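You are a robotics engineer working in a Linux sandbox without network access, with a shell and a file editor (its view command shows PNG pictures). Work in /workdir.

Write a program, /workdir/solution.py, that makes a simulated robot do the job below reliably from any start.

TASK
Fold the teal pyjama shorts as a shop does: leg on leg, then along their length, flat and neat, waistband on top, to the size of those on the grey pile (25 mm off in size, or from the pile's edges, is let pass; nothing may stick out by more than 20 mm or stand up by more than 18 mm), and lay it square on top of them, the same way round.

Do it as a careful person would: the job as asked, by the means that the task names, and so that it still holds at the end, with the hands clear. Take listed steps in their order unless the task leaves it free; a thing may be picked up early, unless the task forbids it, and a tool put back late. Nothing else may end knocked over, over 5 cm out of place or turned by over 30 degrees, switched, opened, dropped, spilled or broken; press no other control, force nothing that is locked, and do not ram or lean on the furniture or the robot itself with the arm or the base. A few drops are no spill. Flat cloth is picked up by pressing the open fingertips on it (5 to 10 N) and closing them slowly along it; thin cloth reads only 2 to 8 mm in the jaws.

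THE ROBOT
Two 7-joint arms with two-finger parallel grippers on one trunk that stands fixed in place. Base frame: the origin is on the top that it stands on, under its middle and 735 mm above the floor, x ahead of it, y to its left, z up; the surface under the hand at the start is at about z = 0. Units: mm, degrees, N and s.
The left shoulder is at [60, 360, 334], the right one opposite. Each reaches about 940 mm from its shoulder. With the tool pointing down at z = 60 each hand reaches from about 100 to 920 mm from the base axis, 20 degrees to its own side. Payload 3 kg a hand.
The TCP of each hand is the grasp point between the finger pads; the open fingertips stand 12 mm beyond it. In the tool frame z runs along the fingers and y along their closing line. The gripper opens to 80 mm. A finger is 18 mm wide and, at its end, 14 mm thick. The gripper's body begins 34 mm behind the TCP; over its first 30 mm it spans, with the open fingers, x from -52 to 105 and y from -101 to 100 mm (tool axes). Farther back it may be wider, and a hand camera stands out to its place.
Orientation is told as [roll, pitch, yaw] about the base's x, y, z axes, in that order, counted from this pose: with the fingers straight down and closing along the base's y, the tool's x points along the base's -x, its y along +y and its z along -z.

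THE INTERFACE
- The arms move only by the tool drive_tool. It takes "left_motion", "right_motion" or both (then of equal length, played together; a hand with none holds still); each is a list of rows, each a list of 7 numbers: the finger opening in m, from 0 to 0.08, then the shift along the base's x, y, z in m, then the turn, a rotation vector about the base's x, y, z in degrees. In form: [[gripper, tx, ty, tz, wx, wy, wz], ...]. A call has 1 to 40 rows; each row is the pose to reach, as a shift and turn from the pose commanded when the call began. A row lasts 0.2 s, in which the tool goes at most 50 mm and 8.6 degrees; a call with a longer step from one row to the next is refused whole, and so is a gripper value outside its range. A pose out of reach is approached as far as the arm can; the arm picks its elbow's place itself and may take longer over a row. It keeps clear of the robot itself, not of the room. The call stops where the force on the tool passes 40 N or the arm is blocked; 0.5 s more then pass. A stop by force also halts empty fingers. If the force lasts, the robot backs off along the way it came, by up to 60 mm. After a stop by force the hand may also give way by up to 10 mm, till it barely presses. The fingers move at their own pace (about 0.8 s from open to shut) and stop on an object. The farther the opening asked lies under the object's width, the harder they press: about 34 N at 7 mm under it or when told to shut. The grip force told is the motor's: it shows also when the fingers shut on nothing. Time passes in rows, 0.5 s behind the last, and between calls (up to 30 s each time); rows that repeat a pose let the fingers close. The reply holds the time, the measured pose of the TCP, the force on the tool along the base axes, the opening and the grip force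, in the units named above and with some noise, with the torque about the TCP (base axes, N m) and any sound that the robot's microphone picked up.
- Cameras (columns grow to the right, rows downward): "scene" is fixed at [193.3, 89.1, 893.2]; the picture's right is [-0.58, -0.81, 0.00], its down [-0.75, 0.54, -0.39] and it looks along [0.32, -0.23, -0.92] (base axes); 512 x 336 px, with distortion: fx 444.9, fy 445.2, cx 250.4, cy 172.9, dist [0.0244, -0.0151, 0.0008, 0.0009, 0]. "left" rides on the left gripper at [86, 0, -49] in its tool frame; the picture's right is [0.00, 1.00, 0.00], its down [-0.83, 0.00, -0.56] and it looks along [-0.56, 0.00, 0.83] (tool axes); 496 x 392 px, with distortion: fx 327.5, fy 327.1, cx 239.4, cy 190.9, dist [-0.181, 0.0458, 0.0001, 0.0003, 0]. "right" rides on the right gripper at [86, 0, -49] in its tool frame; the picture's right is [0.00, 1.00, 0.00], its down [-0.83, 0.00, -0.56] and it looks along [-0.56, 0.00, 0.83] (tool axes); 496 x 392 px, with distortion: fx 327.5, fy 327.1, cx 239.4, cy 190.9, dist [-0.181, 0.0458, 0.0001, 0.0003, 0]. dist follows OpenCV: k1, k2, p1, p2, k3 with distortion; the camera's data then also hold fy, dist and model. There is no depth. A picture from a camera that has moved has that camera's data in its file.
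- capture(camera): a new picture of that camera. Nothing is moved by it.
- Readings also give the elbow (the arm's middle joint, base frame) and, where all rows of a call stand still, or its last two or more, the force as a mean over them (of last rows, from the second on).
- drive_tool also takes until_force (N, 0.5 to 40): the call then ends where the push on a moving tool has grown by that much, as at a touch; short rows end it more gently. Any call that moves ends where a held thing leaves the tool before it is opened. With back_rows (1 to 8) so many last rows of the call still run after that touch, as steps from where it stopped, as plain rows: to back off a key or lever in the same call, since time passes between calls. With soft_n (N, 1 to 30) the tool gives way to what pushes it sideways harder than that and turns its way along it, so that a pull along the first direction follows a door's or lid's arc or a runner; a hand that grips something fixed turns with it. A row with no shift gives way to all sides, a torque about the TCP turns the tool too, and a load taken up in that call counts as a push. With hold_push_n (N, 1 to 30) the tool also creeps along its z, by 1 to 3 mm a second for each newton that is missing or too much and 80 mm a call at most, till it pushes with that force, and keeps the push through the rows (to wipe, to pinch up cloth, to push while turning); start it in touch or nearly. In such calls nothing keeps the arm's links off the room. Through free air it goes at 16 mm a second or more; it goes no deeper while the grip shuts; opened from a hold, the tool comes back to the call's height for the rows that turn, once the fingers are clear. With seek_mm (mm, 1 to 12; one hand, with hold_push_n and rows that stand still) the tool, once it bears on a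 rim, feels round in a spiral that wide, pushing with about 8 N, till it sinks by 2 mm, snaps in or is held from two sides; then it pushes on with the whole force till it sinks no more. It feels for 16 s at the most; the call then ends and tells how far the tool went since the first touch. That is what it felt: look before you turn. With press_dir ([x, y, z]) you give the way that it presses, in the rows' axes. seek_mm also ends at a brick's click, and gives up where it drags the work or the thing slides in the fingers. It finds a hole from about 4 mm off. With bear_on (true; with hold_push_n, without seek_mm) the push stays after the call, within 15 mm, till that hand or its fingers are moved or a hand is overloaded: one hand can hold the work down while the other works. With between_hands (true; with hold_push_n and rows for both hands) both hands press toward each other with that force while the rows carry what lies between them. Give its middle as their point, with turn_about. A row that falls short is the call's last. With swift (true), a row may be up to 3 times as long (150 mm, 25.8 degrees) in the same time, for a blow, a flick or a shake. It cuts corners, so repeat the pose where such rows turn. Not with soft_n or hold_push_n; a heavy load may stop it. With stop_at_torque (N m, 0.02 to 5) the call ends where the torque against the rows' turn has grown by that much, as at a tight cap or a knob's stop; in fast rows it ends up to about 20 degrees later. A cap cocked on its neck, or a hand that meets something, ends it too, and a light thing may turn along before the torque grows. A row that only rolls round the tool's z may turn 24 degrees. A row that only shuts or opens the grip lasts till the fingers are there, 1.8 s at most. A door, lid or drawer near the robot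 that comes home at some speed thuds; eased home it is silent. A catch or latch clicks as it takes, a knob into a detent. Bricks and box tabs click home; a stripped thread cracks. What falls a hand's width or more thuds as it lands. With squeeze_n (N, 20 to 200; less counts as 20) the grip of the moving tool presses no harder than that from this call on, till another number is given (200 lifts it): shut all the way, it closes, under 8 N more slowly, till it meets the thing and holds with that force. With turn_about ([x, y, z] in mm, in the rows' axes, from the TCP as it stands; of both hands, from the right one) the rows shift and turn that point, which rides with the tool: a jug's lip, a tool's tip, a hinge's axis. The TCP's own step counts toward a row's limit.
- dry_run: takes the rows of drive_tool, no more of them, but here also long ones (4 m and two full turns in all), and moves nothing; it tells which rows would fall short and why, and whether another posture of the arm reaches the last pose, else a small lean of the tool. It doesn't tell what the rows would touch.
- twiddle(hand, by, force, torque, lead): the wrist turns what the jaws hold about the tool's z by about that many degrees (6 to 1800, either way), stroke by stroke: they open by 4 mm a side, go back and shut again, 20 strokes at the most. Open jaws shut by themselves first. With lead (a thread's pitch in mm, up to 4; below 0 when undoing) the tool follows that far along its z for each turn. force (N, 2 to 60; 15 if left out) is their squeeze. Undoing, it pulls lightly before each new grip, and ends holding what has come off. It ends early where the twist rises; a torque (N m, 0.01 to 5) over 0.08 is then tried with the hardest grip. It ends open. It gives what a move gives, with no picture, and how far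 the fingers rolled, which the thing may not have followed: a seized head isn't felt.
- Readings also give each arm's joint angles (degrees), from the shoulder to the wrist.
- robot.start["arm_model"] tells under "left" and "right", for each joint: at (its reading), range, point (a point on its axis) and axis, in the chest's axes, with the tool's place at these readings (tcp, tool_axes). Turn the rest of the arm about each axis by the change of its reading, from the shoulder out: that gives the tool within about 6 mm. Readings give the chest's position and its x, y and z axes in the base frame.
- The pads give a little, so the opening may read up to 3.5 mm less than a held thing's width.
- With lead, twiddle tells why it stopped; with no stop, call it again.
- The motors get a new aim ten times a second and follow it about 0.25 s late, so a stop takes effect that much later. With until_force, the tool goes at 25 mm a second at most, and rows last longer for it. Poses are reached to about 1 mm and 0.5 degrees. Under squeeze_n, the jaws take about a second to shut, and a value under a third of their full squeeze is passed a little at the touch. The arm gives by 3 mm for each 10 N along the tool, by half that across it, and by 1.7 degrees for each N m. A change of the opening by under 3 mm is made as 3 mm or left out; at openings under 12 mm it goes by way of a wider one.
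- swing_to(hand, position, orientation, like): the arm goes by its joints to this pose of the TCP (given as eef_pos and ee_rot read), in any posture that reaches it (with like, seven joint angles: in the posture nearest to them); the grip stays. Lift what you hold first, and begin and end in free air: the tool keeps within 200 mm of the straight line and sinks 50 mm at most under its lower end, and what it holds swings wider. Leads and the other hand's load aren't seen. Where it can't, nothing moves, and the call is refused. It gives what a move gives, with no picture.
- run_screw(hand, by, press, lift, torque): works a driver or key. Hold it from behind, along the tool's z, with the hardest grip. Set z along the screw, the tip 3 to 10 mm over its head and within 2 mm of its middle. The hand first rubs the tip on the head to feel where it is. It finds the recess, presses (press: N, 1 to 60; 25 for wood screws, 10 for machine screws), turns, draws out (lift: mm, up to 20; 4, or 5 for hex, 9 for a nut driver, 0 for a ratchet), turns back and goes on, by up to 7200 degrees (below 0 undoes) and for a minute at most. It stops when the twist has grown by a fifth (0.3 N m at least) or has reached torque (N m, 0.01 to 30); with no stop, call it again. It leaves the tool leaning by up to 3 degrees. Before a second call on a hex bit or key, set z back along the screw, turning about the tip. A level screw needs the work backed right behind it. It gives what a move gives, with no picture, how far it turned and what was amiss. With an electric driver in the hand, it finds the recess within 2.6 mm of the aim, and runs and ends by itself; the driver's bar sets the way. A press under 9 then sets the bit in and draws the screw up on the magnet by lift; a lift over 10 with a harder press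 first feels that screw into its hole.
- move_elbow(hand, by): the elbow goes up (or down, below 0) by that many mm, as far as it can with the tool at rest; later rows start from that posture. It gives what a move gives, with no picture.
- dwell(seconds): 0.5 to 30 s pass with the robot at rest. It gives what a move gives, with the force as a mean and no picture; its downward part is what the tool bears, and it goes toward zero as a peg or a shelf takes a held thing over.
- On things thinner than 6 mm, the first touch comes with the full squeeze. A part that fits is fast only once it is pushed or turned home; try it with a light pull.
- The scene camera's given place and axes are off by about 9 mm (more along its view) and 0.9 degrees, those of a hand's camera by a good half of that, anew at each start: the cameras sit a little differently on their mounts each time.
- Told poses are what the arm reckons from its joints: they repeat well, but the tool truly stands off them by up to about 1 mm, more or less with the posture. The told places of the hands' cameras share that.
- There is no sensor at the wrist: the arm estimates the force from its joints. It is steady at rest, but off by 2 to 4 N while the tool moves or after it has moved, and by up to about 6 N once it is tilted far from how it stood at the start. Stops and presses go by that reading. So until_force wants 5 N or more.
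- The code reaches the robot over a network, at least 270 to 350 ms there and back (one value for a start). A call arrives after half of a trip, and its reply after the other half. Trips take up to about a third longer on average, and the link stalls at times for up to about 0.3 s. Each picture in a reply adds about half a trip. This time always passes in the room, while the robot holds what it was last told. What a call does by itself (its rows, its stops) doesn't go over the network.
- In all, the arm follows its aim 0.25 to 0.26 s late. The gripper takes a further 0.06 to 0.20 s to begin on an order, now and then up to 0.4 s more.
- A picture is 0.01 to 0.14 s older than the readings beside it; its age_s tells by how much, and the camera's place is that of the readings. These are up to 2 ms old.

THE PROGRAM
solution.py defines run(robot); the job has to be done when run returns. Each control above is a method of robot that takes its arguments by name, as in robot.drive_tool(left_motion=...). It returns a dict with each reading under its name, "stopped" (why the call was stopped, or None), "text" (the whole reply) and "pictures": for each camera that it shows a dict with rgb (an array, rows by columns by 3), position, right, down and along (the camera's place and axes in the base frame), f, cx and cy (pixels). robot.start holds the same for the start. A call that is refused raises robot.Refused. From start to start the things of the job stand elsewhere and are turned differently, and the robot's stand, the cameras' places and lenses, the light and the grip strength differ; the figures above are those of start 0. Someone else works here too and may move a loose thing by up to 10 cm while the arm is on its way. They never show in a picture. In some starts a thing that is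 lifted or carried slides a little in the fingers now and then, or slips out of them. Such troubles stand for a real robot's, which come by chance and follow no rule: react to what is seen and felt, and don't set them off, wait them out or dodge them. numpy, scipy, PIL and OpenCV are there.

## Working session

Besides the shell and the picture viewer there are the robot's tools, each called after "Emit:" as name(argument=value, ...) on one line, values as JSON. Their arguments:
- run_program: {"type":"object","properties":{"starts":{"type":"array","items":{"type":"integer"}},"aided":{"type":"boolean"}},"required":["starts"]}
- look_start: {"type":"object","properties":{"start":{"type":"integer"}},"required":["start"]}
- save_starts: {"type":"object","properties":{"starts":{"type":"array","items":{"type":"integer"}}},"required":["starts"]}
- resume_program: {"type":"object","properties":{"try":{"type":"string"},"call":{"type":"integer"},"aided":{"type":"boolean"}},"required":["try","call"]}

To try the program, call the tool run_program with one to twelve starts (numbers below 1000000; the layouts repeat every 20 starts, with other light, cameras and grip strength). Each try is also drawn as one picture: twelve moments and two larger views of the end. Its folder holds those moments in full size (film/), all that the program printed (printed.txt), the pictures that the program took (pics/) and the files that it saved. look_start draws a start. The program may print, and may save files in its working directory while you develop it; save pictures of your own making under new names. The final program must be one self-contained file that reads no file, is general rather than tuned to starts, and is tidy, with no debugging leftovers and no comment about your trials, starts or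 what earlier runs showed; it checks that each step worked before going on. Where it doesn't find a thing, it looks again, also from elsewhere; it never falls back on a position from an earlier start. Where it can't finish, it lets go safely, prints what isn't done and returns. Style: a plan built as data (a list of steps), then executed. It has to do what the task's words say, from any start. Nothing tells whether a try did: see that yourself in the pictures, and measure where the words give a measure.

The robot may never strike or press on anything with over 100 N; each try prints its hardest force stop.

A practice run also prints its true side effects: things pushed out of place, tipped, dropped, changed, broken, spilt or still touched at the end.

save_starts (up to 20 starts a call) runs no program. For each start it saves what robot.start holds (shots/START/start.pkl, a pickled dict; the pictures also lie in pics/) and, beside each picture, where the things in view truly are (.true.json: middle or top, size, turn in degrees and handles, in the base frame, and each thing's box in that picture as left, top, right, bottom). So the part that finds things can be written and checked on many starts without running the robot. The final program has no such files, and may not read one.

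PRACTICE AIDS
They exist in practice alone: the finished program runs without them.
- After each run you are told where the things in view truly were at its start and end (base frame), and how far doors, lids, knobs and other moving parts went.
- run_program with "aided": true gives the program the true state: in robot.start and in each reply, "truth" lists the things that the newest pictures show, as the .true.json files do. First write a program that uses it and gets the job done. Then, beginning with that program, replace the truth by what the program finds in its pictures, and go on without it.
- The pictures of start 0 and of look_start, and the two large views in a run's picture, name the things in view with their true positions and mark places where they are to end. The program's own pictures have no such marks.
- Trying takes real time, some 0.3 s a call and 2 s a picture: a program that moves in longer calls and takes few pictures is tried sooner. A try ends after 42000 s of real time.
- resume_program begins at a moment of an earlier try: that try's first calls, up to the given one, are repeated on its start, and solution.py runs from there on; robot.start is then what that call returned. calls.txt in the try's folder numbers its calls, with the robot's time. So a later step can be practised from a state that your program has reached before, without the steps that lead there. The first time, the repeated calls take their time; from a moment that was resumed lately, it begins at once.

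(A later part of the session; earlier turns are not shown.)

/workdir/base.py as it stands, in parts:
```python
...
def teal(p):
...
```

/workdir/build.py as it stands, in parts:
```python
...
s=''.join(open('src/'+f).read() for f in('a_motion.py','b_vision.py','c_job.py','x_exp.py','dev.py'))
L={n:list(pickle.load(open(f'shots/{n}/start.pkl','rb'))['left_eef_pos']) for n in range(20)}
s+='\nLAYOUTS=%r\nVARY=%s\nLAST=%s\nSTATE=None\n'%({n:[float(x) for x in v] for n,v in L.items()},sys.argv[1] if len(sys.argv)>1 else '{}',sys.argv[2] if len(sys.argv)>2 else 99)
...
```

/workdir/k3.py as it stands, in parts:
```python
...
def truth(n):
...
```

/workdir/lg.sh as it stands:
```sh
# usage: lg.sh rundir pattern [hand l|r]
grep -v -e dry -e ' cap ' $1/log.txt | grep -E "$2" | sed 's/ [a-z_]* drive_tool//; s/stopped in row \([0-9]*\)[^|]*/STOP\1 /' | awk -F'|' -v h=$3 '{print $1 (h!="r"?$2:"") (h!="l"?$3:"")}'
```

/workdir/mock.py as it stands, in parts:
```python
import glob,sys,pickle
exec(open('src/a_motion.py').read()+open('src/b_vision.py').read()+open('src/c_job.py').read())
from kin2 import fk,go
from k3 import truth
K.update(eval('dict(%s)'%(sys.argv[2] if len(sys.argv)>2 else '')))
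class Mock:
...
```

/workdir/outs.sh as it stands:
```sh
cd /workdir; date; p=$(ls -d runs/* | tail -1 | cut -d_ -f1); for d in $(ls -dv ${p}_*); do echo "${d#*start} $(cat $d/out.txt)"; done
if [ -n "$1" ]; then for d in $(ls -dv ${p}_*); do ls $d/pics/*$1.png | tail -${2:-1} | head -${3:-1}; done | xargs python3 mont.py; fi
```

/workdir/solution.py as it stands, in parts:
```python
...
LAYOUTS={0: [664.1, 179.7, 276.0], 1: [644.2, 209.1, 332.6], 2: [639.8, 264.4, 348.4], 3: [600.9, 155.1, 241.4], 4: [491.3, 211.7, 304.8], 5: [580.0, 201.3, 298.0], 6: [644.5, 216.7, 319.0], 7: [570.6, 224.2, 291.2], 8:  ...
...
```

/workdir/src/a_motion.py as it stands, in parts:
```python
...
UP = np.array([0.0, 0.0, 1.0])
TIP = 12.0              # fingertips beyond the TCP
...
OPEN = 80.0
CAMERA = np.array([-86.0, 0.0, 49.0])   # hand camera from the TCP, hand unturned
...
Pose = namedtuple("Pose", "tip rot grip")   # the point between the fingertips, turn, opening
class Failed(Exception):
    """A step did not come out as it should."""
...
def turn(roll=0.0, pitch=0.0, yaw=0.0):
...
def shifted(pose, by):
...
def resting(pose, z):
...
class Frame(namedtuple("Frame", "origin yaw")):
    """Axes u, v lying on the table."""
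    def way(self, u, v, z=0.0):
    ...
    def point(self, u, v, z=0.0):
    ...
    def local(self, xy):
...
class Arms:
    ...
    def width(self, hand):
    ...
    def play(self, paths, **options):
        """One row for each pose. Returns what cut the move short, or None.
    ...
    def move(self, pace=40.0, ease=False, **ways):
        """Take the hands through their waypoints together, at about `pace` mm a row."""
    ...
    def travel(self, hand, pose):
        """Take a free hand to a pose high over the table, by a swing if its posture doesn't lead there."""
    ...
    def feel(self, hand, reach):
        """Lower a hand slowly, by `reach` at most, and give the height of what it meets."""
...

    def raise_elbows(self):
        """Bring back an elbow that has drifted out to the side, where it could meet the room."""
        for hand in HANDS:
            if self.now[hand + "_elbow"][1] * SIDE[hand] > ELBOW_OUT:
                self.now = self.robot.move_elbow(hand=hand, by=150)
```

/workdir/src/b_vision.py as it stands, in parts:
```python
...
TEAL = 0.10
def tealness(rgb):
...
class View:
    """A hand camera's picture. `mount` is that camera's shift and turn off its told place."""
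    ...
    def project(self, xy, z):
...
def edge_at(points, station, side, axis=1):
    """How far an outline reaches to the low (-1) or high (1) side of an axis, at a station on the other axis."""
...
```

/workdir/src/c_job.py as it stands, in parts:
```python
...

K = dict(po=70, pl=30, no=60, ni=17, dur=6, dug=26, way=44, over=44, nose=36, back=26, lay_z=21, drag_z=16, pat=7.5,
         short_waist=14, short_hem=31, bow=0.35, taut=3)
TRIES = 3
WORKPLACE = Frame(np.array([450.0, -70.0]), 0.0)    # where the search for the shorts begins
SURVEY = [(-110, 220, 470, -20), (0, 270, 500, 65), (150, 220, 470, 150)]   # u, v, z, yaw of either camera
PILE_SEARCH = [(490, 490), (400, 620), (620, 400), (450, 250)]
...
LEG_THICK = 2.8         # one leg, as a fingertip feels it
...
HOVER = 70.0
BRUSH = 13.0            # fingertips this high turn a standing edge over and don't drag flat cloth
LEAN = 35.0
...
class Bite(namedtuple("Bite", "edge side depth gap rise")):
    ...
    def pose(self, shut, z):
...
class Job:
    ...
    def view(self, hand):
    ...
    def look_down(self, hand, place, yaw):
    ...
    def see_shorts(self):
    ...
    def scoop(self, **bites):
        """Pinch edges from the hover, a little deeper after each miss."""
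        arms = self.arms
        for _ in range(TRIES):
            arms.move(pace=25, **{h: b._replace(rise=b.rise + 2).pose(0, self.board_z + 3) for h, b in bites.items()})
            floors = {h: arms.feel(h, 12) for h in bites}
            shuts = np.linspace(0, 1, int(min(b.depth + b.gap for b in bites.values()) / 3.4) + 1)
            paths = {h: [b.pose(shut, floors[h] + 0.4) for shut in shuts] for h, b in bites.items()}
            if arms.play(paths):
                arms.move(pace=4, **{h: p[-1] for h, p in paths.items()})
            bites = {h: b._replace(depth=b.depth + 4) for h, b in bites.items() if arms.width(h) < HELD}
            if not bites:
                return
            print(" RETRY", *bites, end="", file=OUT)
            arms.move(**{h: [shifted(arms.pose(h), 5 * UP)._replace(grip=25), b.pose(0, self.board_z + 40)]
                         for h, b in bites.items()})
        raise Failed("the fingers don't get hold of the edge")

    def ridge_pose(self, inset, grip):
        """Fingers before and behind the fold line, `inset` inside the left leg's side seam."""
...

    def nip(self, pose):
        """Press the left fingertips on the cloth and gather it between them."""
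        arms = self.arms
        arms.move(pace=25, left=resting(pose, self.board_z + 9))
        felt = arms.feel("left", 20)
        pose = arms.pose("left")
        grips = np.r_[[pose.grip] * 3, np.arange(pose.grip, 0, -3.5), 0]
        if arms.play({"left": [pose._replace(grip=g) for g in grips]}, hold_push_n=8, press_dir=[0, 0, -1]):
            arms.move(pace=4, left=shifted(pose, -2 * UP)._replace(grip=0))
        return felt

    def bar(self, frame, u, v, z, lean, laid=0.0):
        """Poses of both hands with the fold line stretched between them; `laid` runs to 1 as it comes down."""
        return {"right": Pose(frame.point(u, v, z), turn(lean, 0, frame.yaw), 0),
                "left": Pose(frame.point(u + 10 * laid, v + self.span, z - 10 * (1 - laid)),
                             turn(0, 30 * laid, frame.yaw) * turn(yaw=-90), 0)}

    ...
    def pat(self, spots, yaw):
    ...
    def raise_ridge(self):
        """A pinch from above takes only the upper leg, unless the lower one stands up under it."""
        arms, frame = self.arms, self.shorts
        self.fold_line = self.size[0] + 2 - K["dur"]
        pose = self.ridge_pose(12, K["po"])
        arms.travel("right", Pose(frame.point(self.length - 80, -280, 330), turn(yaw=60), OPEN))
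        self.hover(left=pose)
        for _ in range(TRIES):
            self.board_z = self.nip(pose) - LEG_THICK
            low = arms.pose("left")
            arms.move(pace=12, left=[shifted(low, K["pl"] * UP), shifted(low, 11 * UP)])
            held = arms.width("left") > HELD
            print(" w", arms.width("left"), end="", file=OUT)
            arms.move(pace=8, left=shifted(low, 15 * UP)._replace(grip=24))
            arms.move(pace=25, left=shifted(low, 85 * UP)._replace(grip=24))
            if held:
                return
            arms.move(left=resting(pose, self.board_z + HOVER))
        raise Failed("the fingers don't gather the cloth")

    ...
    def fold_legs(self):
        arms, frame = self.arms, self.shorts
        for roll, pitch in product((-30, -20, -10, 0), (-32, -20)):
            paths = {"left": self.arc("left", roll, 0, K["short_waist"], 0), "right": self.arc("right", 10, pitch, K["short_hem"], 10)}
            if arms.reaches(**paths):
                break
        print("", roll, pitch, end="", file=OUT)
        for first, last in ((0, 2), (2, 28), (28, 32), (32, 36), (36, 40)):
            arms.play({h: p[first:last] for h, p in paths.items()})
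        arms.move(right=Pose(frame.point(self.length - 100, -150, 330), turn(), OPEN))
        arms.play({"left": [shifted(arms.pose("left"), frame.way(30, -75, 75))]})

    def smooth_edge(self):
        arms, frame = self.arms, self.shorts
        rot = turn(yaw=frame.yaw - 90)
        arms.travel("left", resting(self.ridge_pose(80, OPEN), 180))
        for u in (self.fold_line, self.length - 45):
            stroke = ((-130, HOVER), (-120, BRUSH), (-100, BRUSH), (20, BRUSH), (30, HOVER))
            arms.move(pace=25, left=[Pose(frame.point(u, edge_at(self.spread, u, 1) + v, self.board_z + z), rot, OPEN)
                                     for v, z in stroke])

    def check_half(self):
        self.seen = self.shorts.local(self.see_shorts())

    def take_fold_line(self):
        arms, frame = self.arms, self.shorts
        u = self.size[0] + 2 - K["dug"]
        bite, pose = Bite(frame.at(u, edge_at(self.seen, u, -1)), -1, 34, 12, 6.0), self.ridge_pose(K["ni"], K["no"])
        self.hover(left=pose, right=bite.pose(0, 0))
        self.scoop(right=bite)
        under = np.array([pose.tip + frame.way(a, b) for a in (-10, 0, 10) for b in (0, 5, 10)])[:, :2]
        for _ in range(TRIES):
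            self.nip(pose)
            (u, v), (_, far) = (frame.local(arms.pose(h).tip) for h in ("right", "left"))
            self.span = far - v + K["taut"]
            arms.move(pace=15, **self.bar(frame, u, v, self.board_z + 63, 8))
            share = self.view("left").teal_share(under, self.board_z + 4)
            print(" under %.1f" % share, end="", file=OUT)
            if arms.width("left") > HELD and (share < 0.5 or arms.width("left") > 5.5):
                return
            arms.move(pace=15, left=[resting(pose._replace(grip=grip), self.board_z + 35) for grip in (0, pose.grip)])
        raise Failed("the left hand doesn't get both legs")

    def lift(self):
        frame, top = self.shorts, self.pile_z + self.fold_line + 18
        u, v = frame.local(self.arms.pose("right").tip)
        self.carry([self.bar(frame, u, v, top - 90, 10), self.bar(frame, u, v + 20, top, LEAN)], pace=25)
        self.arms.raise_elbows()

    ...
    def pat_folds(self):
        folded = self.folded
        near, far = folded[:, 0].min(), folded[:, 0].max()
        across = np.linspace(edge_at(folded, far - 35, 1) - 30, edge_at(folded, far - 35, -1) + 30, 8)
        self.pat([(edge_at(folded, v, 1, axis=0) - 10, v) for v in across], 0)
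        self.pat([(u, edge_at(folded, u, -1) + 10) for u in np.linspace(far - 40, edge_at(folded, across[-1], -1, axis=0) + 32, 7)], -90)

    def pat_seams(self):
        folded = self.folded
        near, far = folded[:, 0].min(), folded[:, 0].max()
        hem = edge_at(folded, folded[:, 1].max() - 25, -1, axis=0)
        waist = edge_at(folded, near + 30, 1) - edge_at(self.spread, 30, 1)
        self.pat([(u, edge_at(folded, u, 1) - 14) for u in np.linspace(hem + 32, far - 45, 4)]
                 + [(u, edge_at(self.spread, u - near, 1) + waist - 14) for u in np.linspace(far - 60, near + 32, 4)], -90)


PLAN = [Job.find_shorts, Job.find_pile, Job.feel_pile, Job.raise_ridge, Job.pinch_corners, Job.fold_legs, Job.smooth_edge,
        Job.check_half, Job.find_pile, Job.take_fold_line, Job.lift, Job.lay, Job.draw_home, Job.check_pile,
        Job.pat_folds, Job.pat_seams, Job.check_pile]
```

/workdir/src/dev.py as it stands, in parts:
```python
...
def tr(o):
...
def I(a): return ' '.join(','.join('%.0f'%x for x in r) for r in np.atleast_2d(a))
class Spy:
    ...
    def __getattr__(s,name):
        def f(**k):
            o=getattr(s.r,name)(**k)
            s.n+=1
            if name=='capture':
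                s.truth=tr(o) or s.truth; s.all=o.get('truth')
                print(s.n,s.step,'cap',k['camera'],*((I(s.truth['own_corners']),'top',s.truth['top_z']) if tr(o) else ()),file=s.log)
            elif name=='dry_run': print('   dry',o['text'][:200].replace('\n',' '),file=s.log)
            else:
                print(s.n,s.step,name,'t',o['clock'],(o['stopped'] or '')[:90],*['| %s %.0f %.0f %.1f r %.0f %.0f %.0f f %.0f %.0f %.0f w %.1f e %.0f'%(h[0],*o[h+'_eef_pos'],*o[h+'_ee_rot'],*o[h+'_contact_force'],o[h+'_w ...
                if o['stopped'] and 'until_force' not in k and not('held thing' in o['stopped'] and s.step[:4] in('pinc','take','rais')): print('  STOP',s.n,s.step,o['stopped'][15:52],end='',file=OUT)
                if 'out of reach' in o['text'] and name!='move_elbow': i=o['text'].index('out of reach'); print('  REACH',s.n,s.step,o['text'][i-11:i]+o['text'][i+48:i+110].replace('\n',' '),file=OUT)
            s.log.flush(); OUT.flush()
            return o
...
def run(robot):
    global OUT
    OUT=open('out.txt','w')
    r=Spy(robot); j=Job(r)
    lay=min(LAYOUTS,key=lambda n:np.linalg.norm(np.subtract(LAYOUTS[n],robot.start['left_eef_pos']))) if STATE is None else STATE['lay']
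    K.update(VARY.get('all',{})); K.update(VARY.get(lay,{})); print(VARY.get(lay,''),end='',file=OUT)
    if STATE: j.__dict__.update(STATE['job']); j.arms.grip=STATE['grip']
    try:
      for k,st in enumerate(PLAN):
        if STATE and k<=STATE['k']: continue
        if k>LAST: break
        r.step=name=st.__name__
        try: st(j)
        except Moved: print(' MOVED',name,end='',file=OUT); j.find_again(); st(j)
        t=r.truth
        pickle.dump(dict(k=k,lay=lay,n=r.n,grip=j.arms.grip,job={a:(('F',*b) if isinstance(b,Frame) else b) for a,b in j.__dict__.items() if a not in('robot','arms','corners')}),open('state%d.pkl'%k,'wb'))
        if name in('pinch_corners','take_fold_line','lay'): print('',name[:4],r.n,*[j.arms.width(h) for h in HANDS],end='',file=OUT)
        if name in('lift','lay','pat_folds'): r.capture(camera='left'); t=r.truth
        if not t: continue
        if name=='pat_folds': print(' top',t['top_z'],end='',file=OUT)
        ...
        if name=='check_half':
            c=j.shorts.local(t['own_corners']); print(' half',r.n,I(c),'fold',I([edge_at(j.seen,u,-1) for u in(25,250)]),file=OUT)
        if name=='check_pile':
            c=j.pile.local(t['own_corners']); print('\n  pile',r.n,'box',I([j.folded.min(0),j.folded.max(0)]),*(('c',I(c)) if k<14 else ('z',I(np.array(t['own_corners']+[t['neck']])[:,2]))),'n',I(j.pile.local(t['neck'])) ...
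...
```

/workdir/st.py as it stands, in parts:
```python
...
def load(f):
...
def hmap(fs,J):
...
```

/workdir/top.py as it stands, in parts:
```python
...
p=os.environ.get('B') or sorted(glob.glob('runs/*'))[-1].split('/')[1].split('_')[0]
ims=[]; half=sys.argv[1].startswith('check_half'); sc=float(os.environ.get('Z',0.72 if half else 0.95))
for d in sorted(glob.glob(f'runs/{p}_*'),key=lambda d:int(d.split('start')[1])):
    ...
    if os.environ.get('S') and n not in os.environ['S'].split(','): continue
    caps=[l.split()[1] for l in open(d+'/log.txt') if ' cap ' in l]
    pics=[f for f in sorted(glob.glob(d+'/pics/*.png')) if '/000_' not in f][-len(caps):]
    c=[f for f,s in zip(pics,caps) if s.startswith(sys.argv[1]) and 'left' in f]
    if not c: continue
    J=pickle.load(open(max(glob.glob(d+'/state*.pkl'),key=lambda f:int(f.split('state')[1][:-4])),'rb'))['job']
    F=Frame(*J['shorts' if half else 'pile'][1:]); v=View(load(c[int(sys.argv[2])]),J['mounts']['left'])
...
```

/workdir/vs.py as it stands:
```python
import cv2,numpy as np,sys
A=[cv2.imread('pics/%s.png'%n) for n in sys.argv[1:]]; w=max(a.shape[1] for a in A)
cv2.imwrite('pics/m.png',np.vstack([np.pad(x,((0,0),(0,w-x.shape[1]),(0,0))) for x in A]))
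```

View /workdir/pics/m.png

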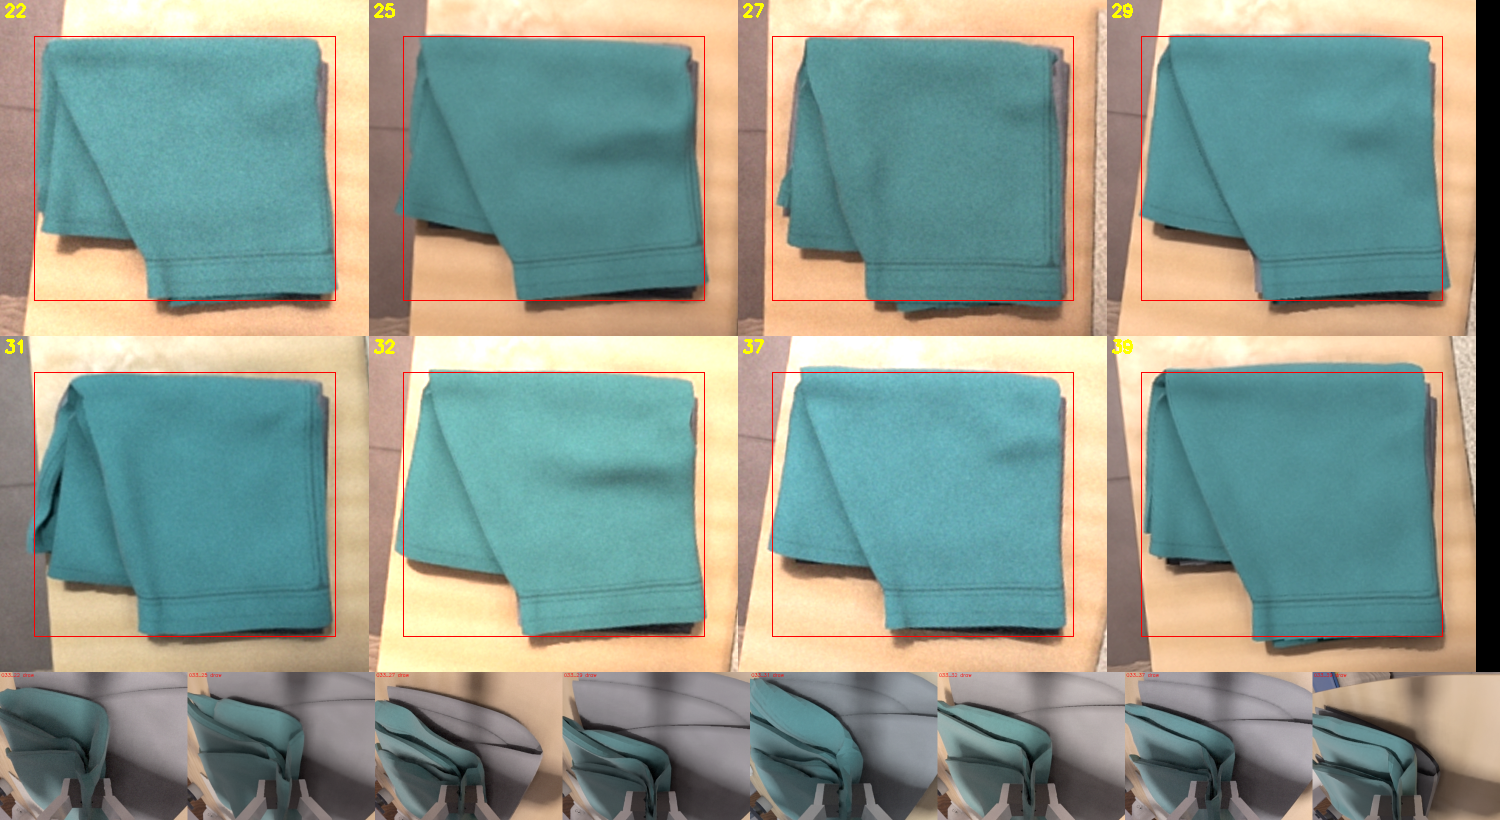

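```bash
cd /workdir && python3 - <<'E'
s=open('src/c_job.py').read()
old=s[s.index("    def smooth_edge"):s.index("    def check_half")]
new='''    def smooth_edge(self):
        """The right hand holds the legs down while the left one brushes the upper side seam out flat."""
        arms, frame = self.arms, self.shorts
        DEV(self, "fold")
        rot = turn(yaw=frame.yaw - 90)
        stroke = ((-120, HOVER), (-110, BRUSH), (-90, BRUSH), (20, BRUSH), (30, HOVER))
        arms.travel("left", resting(self.ridge_pose(0, OPEN), 180))
        for u in (self.fold_line, self.length - 45):
            hold = Pose(frame.point(u, 70), turn(0, -12, frame.yaw + 90), 40)
            arms.move(pace=25, right=[resting(hold, self.board_z + z) for z in (120, 15)])
            arms.feel("right", 16)
            arms.move(pace=25, left=[Pose(frame.point(u, edge_at(self.spread, u, 1) + v, self.board_z + z), rot, OPEN)
                                     for v, z in stroke])
            arms.move(right=resting(hold, self.board_z + 120))

'''
s=s.replace(old,new)
s=s.replace("def nip(self, pose):","def nip(self, pose, push):").replace("hold_push_n=8,","hold_push_n=push,")
s=s.replace("""        for _ in range(TRIES):
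            self.board_z = self.nip(pose) - LEG_THICK""","""        for push in (6, 7, 8):
            self.board_z = self.nip(pose, push) - LEG_THICK""")
s=s.replace("            self.nip(pose)\n","            self.nip(pose, 8)\n")
s=s.replace("""        if arms.play({"left": [pose._replace(grip=g) for g in grips]}, hold_push_n=push, press_dir=[0, 0, -1]):
            arms.move(pace=4, left=shifted(pose, -2 * UP)._replace(grip=0))
""","""        arms.play({"left": [pose._replace(grip=g) for g in grips]}, hold_push_n=push, press_dir=[0, 0, -1])
        arms.finish_closing("left")
""")
s=s.replace("TRIES = 3\n","TRIES = 3\nDEV = lambda *a: None\n")
open('src/c_job.py','w').write(s)
s=open('src/a_motion.py').read()
s=s.replace('''    def raise_elbows(self):''','''    def finish_closing(self, hand):
        """Shut fingers that a force stop has halted, bearing down less each time."""
        for up in (-1.0, 0.5, 1.5):
            if self.grip[hand] > 0:
                self.move(pace=4, **{hand: shifted(self.pose(hand), up * UP)._replace(grip=0)})

    def raise_elbows(self):''')
open('src/a_motion.py','w').write(s)
E
cat > src/x_exp.py <<'E'

def DEV(j,what):
    if what=='fold':
        o=j.shorts.local(j.see_shorts()); print(' F',I(j.shorts.local(j.robot.truth['own_corners'])),'fold',I([edge_at(o,u,-1) for u in(25,250)]),end='\n ',file=OUT)
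def side_pose(place,yaw,pitch=-30):
    rot=turn(0,pitch,yaw); return Pose(place-rot.apply(CAMERA+TIP*UP),rot,OPEN)
def side(j):
    j.arms.move(right=side_pose(j.pile.point(150,-290,130),j.pile.yaw+80,-36)); j.view('right')
def stereo(j):
    for u,v in ((90,100),(220,90),(220,210),(90,210)):
        j.look_down('left',j.pile.point(u,v,350),0)
PLAN+=[side,stereo]
E
python3 mock.py "[0,2,3,9,14]" | sed -n 7,8p; python3 build.py "{5:dict(dug=10),9:dict(dug=10),11:dict(dug=10)}" 10
```

```text
smooth_edge     | l err 0 ey 482 lim j1 1 j6 10 | r err 0 ey 343 lim j4 39 j6 11
check_half      | l err 0 ey 440 lim j1 18 j6 34 | r err 0 ey 376 lim j4 48 j6 41
```

Emit:
run_program(starts=[22,25,27,29,31,32], aided=true)

```text
start 22: the program ran to its end; ended at 178 s after 89 calls; force stops 0; side effects: pyjama shorts is still touched; picture: runs/036_start22/film.png
truly, at the start (base frame, mm): teal pyjama shorts middle [444.0, -61.0, 10.0], its own corners (two of the hem, then the upper outer ends) [[706.0, -359.0, 13.0], [656.0, 274.0, 13.0], [188.0, 118.0, 14.0], [219.0, -274.0, 18.0]], the middle of its top edge [203.0, -80.0, 9.0], 100% lying open; pressing board middle [442.0, -61.0, 4.0], turned 94.0 degrees; folded grey shorts middle [494.0, 517.0, 24.0], turned 98.0 degrees; folded grey shorts middle [501.0, 514.0, 8.0], turned 95.0 degrees
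truly, at the end (base frame, mm): teal pyjama shorts middle [445.0, 94.0, 211.0], its own corners (two of the hem, then the upper outer ends) [[473.0, 250.0, 124.0], [444.0, 265.0, 128.0], [443.0, 109.0, 44.0], [384.0, 114.0, 78.0]], the middle of its top edge [450.0, -62.0, 104.0], 11% lying open; pressing board middle [442.0, -61.0, 4.0], turned 94.0 degrees; folded grey shorts middle [494.0, 517.0, 24.0], turned 98.0 degrees; folded grey shorts middle [501.0, 514.0, 8.0], turned 95.0 degrees

start 25: the program ran to its end; ended at 191 s after 81 calls; force stops 0; side effects: pyjama shorts is still touched; picture: runs/036_start25/film.png
truly, at the start (base frame, mm): teal pyjama shorts middle [468.0, -31.0, 10.0], its own corners (two of the hem, then the upper outer ends) [[708.0, -347.0, 13.0], [704.0, 287.0, 13.0], [226.0, 166.0, 14.0], [228.0, -227.0, 18.0]], the middle of its top edge [226.0, -32.0, 9.0], 100% lying open; pressing board middle [466.0, -31.0, 4.0], turned 90.0 degrees; folded grey shorts middle [514.0, 519.0, 24.0], turned 94.0 degrees; folded grey shorts middle [521.0, 519.0, 8.0], turned 92.0 degrees
truly, at the end (base frame, mm): teal pyjama shorts middle [472.0, 131.0, 219.0], its own corners (two of the hem, then the upper outer ends) [[503.0, 299.0, 135.0], [466.0, 288.0, 116.0], [437.0, 140.0, 66.0], [407.0, 152.0, 86.0]], the middle of its top edge [425.0, -26.0, 120.0], 13% lying open; pressing board middle [466.0, -31.0, 4.0], turned 90.0 degrees; folded grey shorts middle [514.0, 519.0, 24.0], turned 94.0 degrees; folded grey shorts middle [521.0, 519.0, 8.0], turned 92.0 degrees

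start 27: the program ran to its end; ended at 223 s after 99 calls; force stops 0; side effects: pyjama shorts is still touched; picture: runs/036_start27/film.png
truly, at the start (base frame, mm): teal pyjama shorts middle [422.0, -32.0, 10.0], its own corners (two of the hem, then the upper outer ends) [[659.0, -350.0, 13.0], [662.0, 285.0, 13.0], [182.0, 168.0, 14.0], [181.0, -226.0, 18.0]], the middle of its top edge [181.0, -31.0, 9.0], 100% lying open; folded grey shorts middle [493.0, 493.0, 24.0], turned 91.0 degrees; folded grey shorts middle [501.0, 496.0, 8.0], turned 89.0 degrees
truly, at the end (base frame, mm): teal pyjama shorts middle [435.0, 141.0, 226.0], its own corners (two of the hem, then the upper outer ends) [[485.0, 292.0, 179.0], [457.0, 321.0, 177.0], [444.0, 172.0, 60.0], [389.0, 177.0, 88.0]], the middle of its top edge [422.0, -8.0, 98.0], 10% lying open; pressing board middle [421.0, -32.0, 4.0], turned 90.0 degrees; folded grey shorts middle [493.0, 493.0, 24.0], turned 91.0 degrees; folded grey shorts middle [501.0, 496.0, 8.0], turned 89.0 degrees

start 29: the program ran to its end; ended at 177 s after 81 calls; force stops 0; side effects: pyjama shorts is still touched; picture: runs/036_start29/film.png
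truly, at the start (base frame, mm): teal pyjama shorts middle [437.0, -50.0, 10.0], its own corners (two of the hem, then the upper outer ends) [[679.0, -364.0, 13.0], [671.0, 270.0, 13.0], [193.0, 146.0, 14.0], [199.0, -248.0, 18.0]], the middle of its top edge [195.0, -53.0, 9.0], 100% lying open; pressing board middle [435.0, -50.0, 4.0], turned 91.0 degrees; folded grey shorts middle [502.0, 503.0, 24.0], turned 98.0 degrees; folded grey shorts middle [508.0, 500.0, 8.0], turned 96.0 degrees
truly, at the end (base frame, mm): teal pyjama shorts middle [445.0, 124.0, 212.0], its own corners (two of the hem, then the upper outer ends) [[482.0, 301.0, 153.0], [454.0, 292.0, 138.0], [471.0, 141.0, 55.0], [388.0, 146.0, 80.0]], the middle of its top edge [422.0, -32.0, 105.0], 10% lying open; pressing board middle [435.0, -50.0, 4.0], turned 91.0 degrees; folded grey shorts middle [502.0, 503.0, 24.0], turned 98.0 degrees; folded grey shorts middle [508.0, 500.0, 8.0], turned 96.0 degrees

start 31: the program ran to its end; ended at 203 s after 87 calls; force stops 0; side effects: pyjama shorts is still touched; picture: runs/036_start31/film.png
truly, at the start (base frame, mm): teal pyjama shorts middle [463.0, -47.0, 10.0], its own corners (two of the hem, then the upper outer ends) [[711.0, -357.0, 13.0], [691.0, 277.0, 13.0], [215.0, 144.0, 14.0], [228.0, -250.0, 18.0]], the middle of its top edge [221.0, -55.0, 9.0], 100% lying open; folded grey shorts middle [517.0, 510.0, 24.0], turned 87.0 degrees; folded grey shorts middle [525.0, 507.0, 8.0], turned 84.0 degrees; pressing board middle [461.0, -47.0, 4.0], turned 92.0 degrees
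truly, at the end (base frame, mm): teal pyjama shorts middle [462.0, 122.0, 231.0], its own corners (two of the hem, then the upper outer ends) [[521.0, 286.0, 190.0], [484.0, 302.0, 154.0], [444.0, 163.0, 81.0], [401.0, 134.0, 92.0]], the middle of its top edge [460.0, -28.0, 114.0], 11% lying open; pressing board middle [461.0, -47.0, 4.0], turned 92.0 degrees; folded grey shorts middle [517.0, 510.0, 24.0], turned 87.0 degrees; folded grey shorts middle [525.0, 507.0, 8.0], turned 84.0 degrees

start 32: the program ran to its end; ended at 187 s after 81 calls; force stops 0; side effects: pyjama shorts is still touched; picture: runs/036_start32/film.png
truly, at the start (base frame, mm): teal pyjama shorts middle [452.0, -59.0, 10.0], its own corners (two of the hem, then the upper outer ends) [[688.0, -378.0, 13.0], [692.0, 256.0, 13.0], [212.0, 141.0, 14.0], [210.0, -252.0, 18.0]], the middle of its top edge [210.0, -58.0, 9.0], 100% lying open; pressing board middle [450.0, -59.0, 4.0], turned 90.0 degrees; folded grey shorts middle [509.0, 495.0, 24.0], turned 97.0 degrees; folded grey shorts middle [515.0, 493.0, 8.0], turned 95.0 degrees
truly, at the end (base frame, mm): teal pyjama shorts middle [482.0, 103.0, 216.0], its own corners (two of the hem, then the upper outer ends) [[522.0, 257.0, 136.0], [488.0, 273.0, 142.0], [475.0, 135.0, 52.0], [437.0, 140.0, 69.0]], the middle of its top edge [463.0, -43.0, 86.0], 10% lying open; pressing board middle [450.0, -59.0, 4.0], turned 90.0 degrees; folded grey shorts middle [509.0, 495.0, 24.0], turned 97.0 degrees; folded grey shorts middle [515.0, 493.0, 8.0], turned 95.0 degrees
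```

```bash
cd /workdir && bash outs.sh; sed -i "s/half=sys.argv\[1\].startswith('check_half')/half=sys.argv[1].startswith(('check_half','smooth','raise','align'))/" top.py; Z=0.64 python3 top.py smooth 0; cp pics/m.png pics/m1.png; Z=0.64 python3 top.py check_half 0; python3 vs.py m1 m
```

```text
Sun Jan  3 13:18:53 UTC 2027
22  sym0.5 size 277,312 hv5 w 2.6 hv4 hv3 pinc 38 8.0 2.2 -10 -32 F 479,288 445,323 -1,200 3,189 fold 6,9
  half 73 479,294 445,325 0,200 3,191 fold 7,8
 size 276,311 hv6 hv5 under 0.3 take 87 7.7 3.5
25  sym0.5 size 276,314 hv4 w 2.3 hv4 hv2 pinc 35 8.5 2.3 -30 -32 F 482,282 461,319 5,202 2,186 fold 9,17
  half 65 473,319 458,319 5,202 1,195 fold 11,17
 size 276,313 hv8 hv2 under 0.9 take 79 6.2 5.1
27  sym0.6 size 276,310 hv2 w 3.1 hv5 hv4 pinc 35 8.2 1.9 -20 -32 F 480,286 442,326 2,201 2,188 fold 6,12
  half 67 477,304 442,327 2,202 1,192 fold 7,12
 size 275,309 hv30 MOVED take_fold_line hv31 hv3 under 1.0 under 1.0 take 97 7.0 4.5
29  sym0.7 size 278,313 hv2 w 4.8 hv4 hv3 pinc 35 8.5 4.1 -30 -32 F 466,312 445,328 6,201 1,198 fold 11,17
  half 65 462,334 443,327 6,201 1,202 fold 13,18
 size 276,312 hv7 hv2 under 0.9 take 79 6.7 10.7
31  sym0.6 size 277,311 hv5 w 3.4 hv9 hv4 pinc 35 2.4 3.6 -30 -32 F 473,302 461,321 18,209 6,183 fold 3,12
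  half 65 465,313 461,321 18,209 7,192 fold 8,13
 size 277,312 hv5 hv4 under 0.6 under 1.0 take 85 6.2 3.8
32 {'dug': 10} sym0.6 size 277,310 hv4 w 4.0 hv6 hv1 pinc 35 8.3 2.2 -30 -32 F 479,291 440,328 4,201 2,191 fold 7,14
  half 65 476,305 440,328 4,201 1,197 fold 10,15
 size 276,311 hv5 hv1 under 0.6 take 79 7.6 9.4
```

View /workdir/pics/m.png

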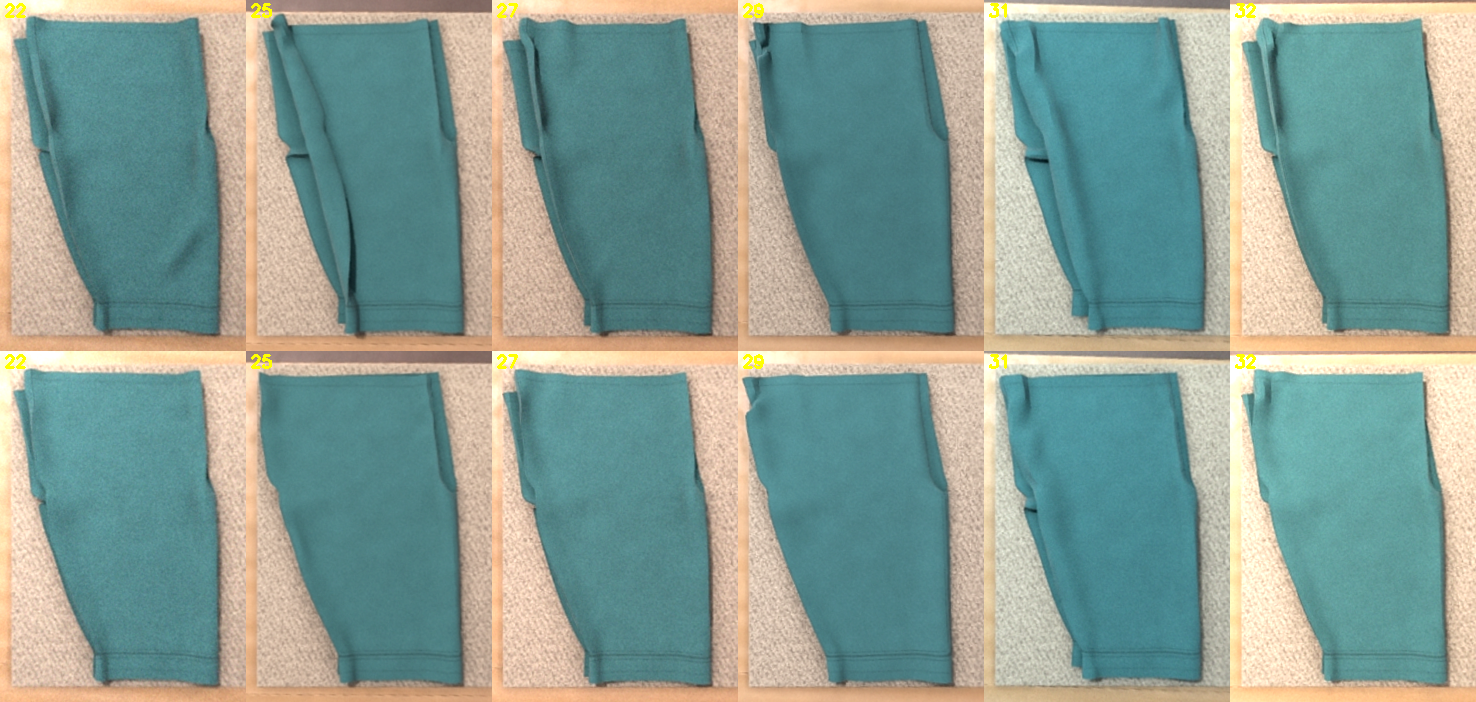

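```bash
cd /workdir && sh lg.sh runs/036_start27 take l | cut -c1-72 | tail -11;  sh lg.sh runs/036_start31 take l | cut -c1-72 | tail -9
```

```text
85 t 176.4 STOP7  l 456 236 88.7 r -0 0 -90 f -1 -0 1 w 60.0 e 340 
86 t 184.9   l 456 236 88.7 r -0 0 -90 f -0 -0 1 w 60.0 e 340 
87 t 186.4   l 455 236 28.3 r 0 0 -90 f 0 0 1 w 60.0 e 336 
88 t 188.9 STOP8  l 456 236 24.6 r 0 0 -90 f -0 1 3 w 59.8 e 334 
89 t 199.4   l 457 236 24.2 r 0 0 -90 f 1 -1 8 w 6.5 e 335 
90 t 201.0   l 434 240 69.5 r -0 -0 -90 f 1 -1 -1 w 5.2 e 343 
92 t 204.2   l 456 236 54.7 r 0 -0 -90 f -1 -0 -1 w 60.1 e 343 
93 t 205.5   l 456 236 28.7 r -0 0 -90 f 0 -0 -0 w 60.1 e 337 
94 t 208.2 STOP9  l 456 236 24.8 r -0 0 -90 f 0 -1 3 w 60.1 e 336 
95 t 215.8   l 456 234 25.4 r -0 -0 -90 f -2 -3 8 w 7.6 e 337 
96 t 217.7   l 434 239 68.9 r 0 0 -90 f 1 -1 0 w 7.0 e 343 
75 t 160.1   l 486 222 28.8 r 0 -0 -88 f 0 -0 1 w 58.8 e 325 
76 t 162.5 STOP8  l 486 222 25.0 r 0 0 -88 f 0 1 3 w 58.8 e 324 
77 t 177.6   l 487 222 23.9 r 0 0 -88 f 2 2 8 w 5.3 e 323 
78 t 179.2   l 466 224 69.0 r -0 -0 -88 f 1 -0 -2 w 3.1 e 334 
80 t 182.0   l 486 222 54.5 r -0 0 -88 f 0 1 -0 w 60.0 e 331 
81 t 183.2   l 485 222 28.3 r 0 0 -88 f -0 1 1 w 60.0 e 325 
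82 t 185.8 STOP9  l 486 222 24.6 r 0 0 -88 f -1 2 4 w 60.0 e 324 
83 t 196.2   l 488 220 28.8 r 0 -0 -88 f 3 -2 10 w 7.4 e 326 
84 t 198.1   l 464 224 68.1 r -0 0 -88 f 1 -0 -2 w 6.2 e 334 
```

```bash
cd /workdir && python3 - <<'E'
s=open('src/c_job.py').read()
s=s.replace('turn(lean, 0, frame.yaw), 0),','turn(lean / LEAN * K["rr"], lean / LEAN * K["rp"], frame.yaw + lean / LEAN * K["ry"]), 0),')
s=s.replace("bow=0.35,","bow=0.35, rr=38, rp=-25, ry=0,")
s=s.replace('''        self.view("left")
        low''','''        DEV(self, "let go")
        low''')
open('src/c_job.py','w').write(s)
s=open('src/dev.py').read()
s=s.replace("np.subtract(LAYOUTS[n],robot.start['left_eef_pos'])","np.subtract(LAYOUTS[n],tr(robot.start)['own_corners'][0] if tr(robot.start) else 0)")
open('src/dev.py','w').write(s)
s=open('build.py').read()
s=s.replace("L={n:list(pickle.load(open(f'shots/{n}/start.pkl','rb'))['left_eef_pos']) for n in range(20)}","from k3 import truth\nL={n:truth(n)['teal pyjama shorts']['own_corners'][0] for n in range(20)}")
open('build.py','w').write(s)
E
cat > hm.py <<'E'
# usage: hm.py run-prefix...  -> top view, height map and side view of each
from st import *
rows=[]
for d in [d for r in sys.argv[1:] for d in sorted(glob.glob('runs/'+(r.replace('_','_start') if '_' in r else r+'_*')),key=lambda d:int(d.split('start')[1]))]:
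    caps=[l.split()[1] for l in open(d+'/log.txt') if ' cap ' in l]; pics=sorted(glob.glob(d+'/pics/*.png'))[-len(caps):]
    S=[f for f,c in zip(pics,caps) if c=='stereo'][-4:]
    if not S: continue
    J=pickle.load(open(max(glob.glob(d+'/state*.pkl'),key=lambda f:int(f.split('state')[1][:-4])),'rb'))['job']; H,c=hmap(S,J)
    F=Frame(*J['pile'][1:]); f=[f for f,c in zip(pics,caps) if c in('check_pile','check_result')][-1]; v=View(load(f),J['mounts']['left'])
    U,V=np.meshgrid(np.arange(310,-30,-1.),np.arange(340,-30,-1.),indexing='ij'); xy=F.origin+U[...,None]*F.way(1,0)[:2]+V[...,None]*F.way(0,1)[:2]
    m=cv2.remap(cv2.imread(f),v.project(xy,46).astype('f4'),None,2); teal=tealness(cv2.GaussianBlur(m,(0,0),1)[...,::-1].astype('f4'))>TEAL
    m=np.clip(m*1.45,0,255).astype('u1'); cv2.rectangle(m,(340-314,310-277),(343,311),(0,0,255),1); cv2.putText(m,d[5:].replace('start',''),(4,20),0,.7,(0,0,255),2)
    h=cv2.applyColorMap(np.clip((H-35)*255/35,0,255).astype('u1'),cv2.COLORMAP_JET)*cv2.erode(teal.astype('u1'),np.ones((9,9)))[...,None]
    s=(255*(cv2.imread([f for f,c in zip(pics,caps) if c=='side'][-1])[150:250,70:440][::-1,::-1]/255.)**.65).astype('u1')
    rows.append(np.vstack([m,h,s]))
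cols=min(len(rows),6) if len(rows)!=8 else 4
while len(rows)%cols: rows.append(rows[0]*0)
m=np.vstack([np.hstack(rows[i:i+cols]) for i in range(0,len(rows),cols)]); s=.67 if cols>2 else .8
cv2.imwrite('pics/m.png',cv2.resize(m,None,fx=s,fy=s,interpolation=cv2.INTER_AREA))
E
python3 mock.py "[2]" | sed -n 12,13p; cat mock.txt; python3 build.py "{}" 99 runs/036_start22/state10.pkl
```

```text
lay             | l err 0 ey 613 lim j4 15 j6 63 | r err 0 ey 384 lim j2 18 j6 3
draw_home       | l err 0 ey 609 lim j2 28 j6 87 | r err 0 ey 348 lim j2 20 j6 9

 2 sym0.0 size [278. 315.] hv0 w 5 hv0 hv0 -30 -32 size [278. 315.] hv0 hv0 under 0.0 D 56 -26
```

Emit:
resume_program(try="036_start22", call=89, aided=true)

```text
start 22: the program ran to its end; ended at 294 s after 86 calls; force stops 0; side effects: none; picture: runs/037_start22/film.png
truly, at the start (base frame, mm): teal pyjama shorts middle [444.0, -61.0, 10.0], its own corners (two of the hem, then the upper outer ends) [[706.0, -359.0, 13.0], [656.0, 274.0, 13.0], [188.0, 118.0, 14.0], [219.0, -274.0, 18.0]], the middle of its top edge [203.0, -80.0, 9.0], 100% lying open; pressing board middle [442.0, -61.0, 4.0], turned 94.0 degrees; folded grey shorts middle [494.0, 517.0, 24.0], turned 98.0 degrees; folded grey shorts middle [501.0, 514.0, 8.0], turned 95.0 degrees
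truly, at the end (base frame, mm): teal pyjama shorts middle [503.0, 495.0, 40.0], its own corners (two of the hem, then the upper outer ends) [[424.0, 618.0, 33.0], [413.0, 660.0, 37.0], [330.0, 516.0, 28.0], [349.0, 544.0, 46.0]], the middle of its top edge [370.0, 350.0, 47.0], 33% lying open; folded grey shorts middle [494.0, 517.0, 24.0], turned 98.0 degrees; folded grey shorts middle [501.0, 514.0, 8.0], turned 95.0 degrees; pressing board middle [442.0, -61.0, 4.0], turned 94.0 degrees
```

```bash
cd /workdir && bash outs.sh; python3 build.py "{}" 99 runs/036_start32/state10.pkl
```

```text
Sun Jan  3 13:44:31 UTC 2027
22  D 56 -26 lay 12 6.1 3.5 n 15,-1 n 15,-1
  pile 22 box -23,7 275,309 c 77,269 73,311 -27,180 -4,206 n -10,13 top 77.0 top 60.0
  pile 72 box -23,4 277,310 z 33,37,28,46,47 n -7,10 top 60.0
```

Emit:
resume_program(try="036_start32", call=81, aided=true)

```text
start 32: the program ran to its end; ended at 305 s after 85 calls; force stops 0; side effects: none; picture: runs/038_start32/film.png
truly, at the start (base frame, mm): teal pyjama shorts middle [452.0, -59.0, 10.0], its own corners (two of the hem, then the upper outer ends) [[688.0, -378.0, 13.0], [692.0, 256.0, 13.0], [212.0, 141.0, 14.0], [210.0, -252.0, 18.0]], the middle of its top edge [210.0, -58.0, 9.0], 100% lying open; pressing board middle [450.0, -59.0, 4.0], turned 90.0 degrees; folded grey shorts middle [509.0, 495.0, 24.0], turned 97.0 degrees; folded grey shorts middle [515.0, 493.0, 8.0], turned 95.0 degrees
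truly, at the end (base frame, mm): teal pyjama shorts middle [525.0, 481.0, 41.0], its own corners (two of the hem, then the upper outer ends) [[459.0, 600.0, 33.0], [446.0, 621.0, 38.0], [348.0, 527.0, 29.0], [360.0, 544.0, 45.0]], the middle of its top edge [364.0, 348.0, 45.0], 32% lying open; folded grey shorts middle [509.0, 495.0, 24.0], turned 97.0 degrees; folded grey shorts middle [515.0, 493.0, 8.0], turned 95.0 degrees; pressing board middle [450.0, -59.0, 4.0], turned 90.0 degrees
```

```bash
cd /workdir && bash outs.sh; python3 hm.py 037 038
```

```text
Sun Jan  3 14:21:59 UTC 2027
32  D 40 -26 lay 10 7.9 8.6 n -16,23 n -16,23
  pile 20 box -30,12 280,291 c 99,270 87,291 -20,211 -7,227 n -29,34 top 76.0 top 62.0
  pile 70 box -23,11 287,291 z 33,38,29,45,45 n -25,31 top 62.0
```

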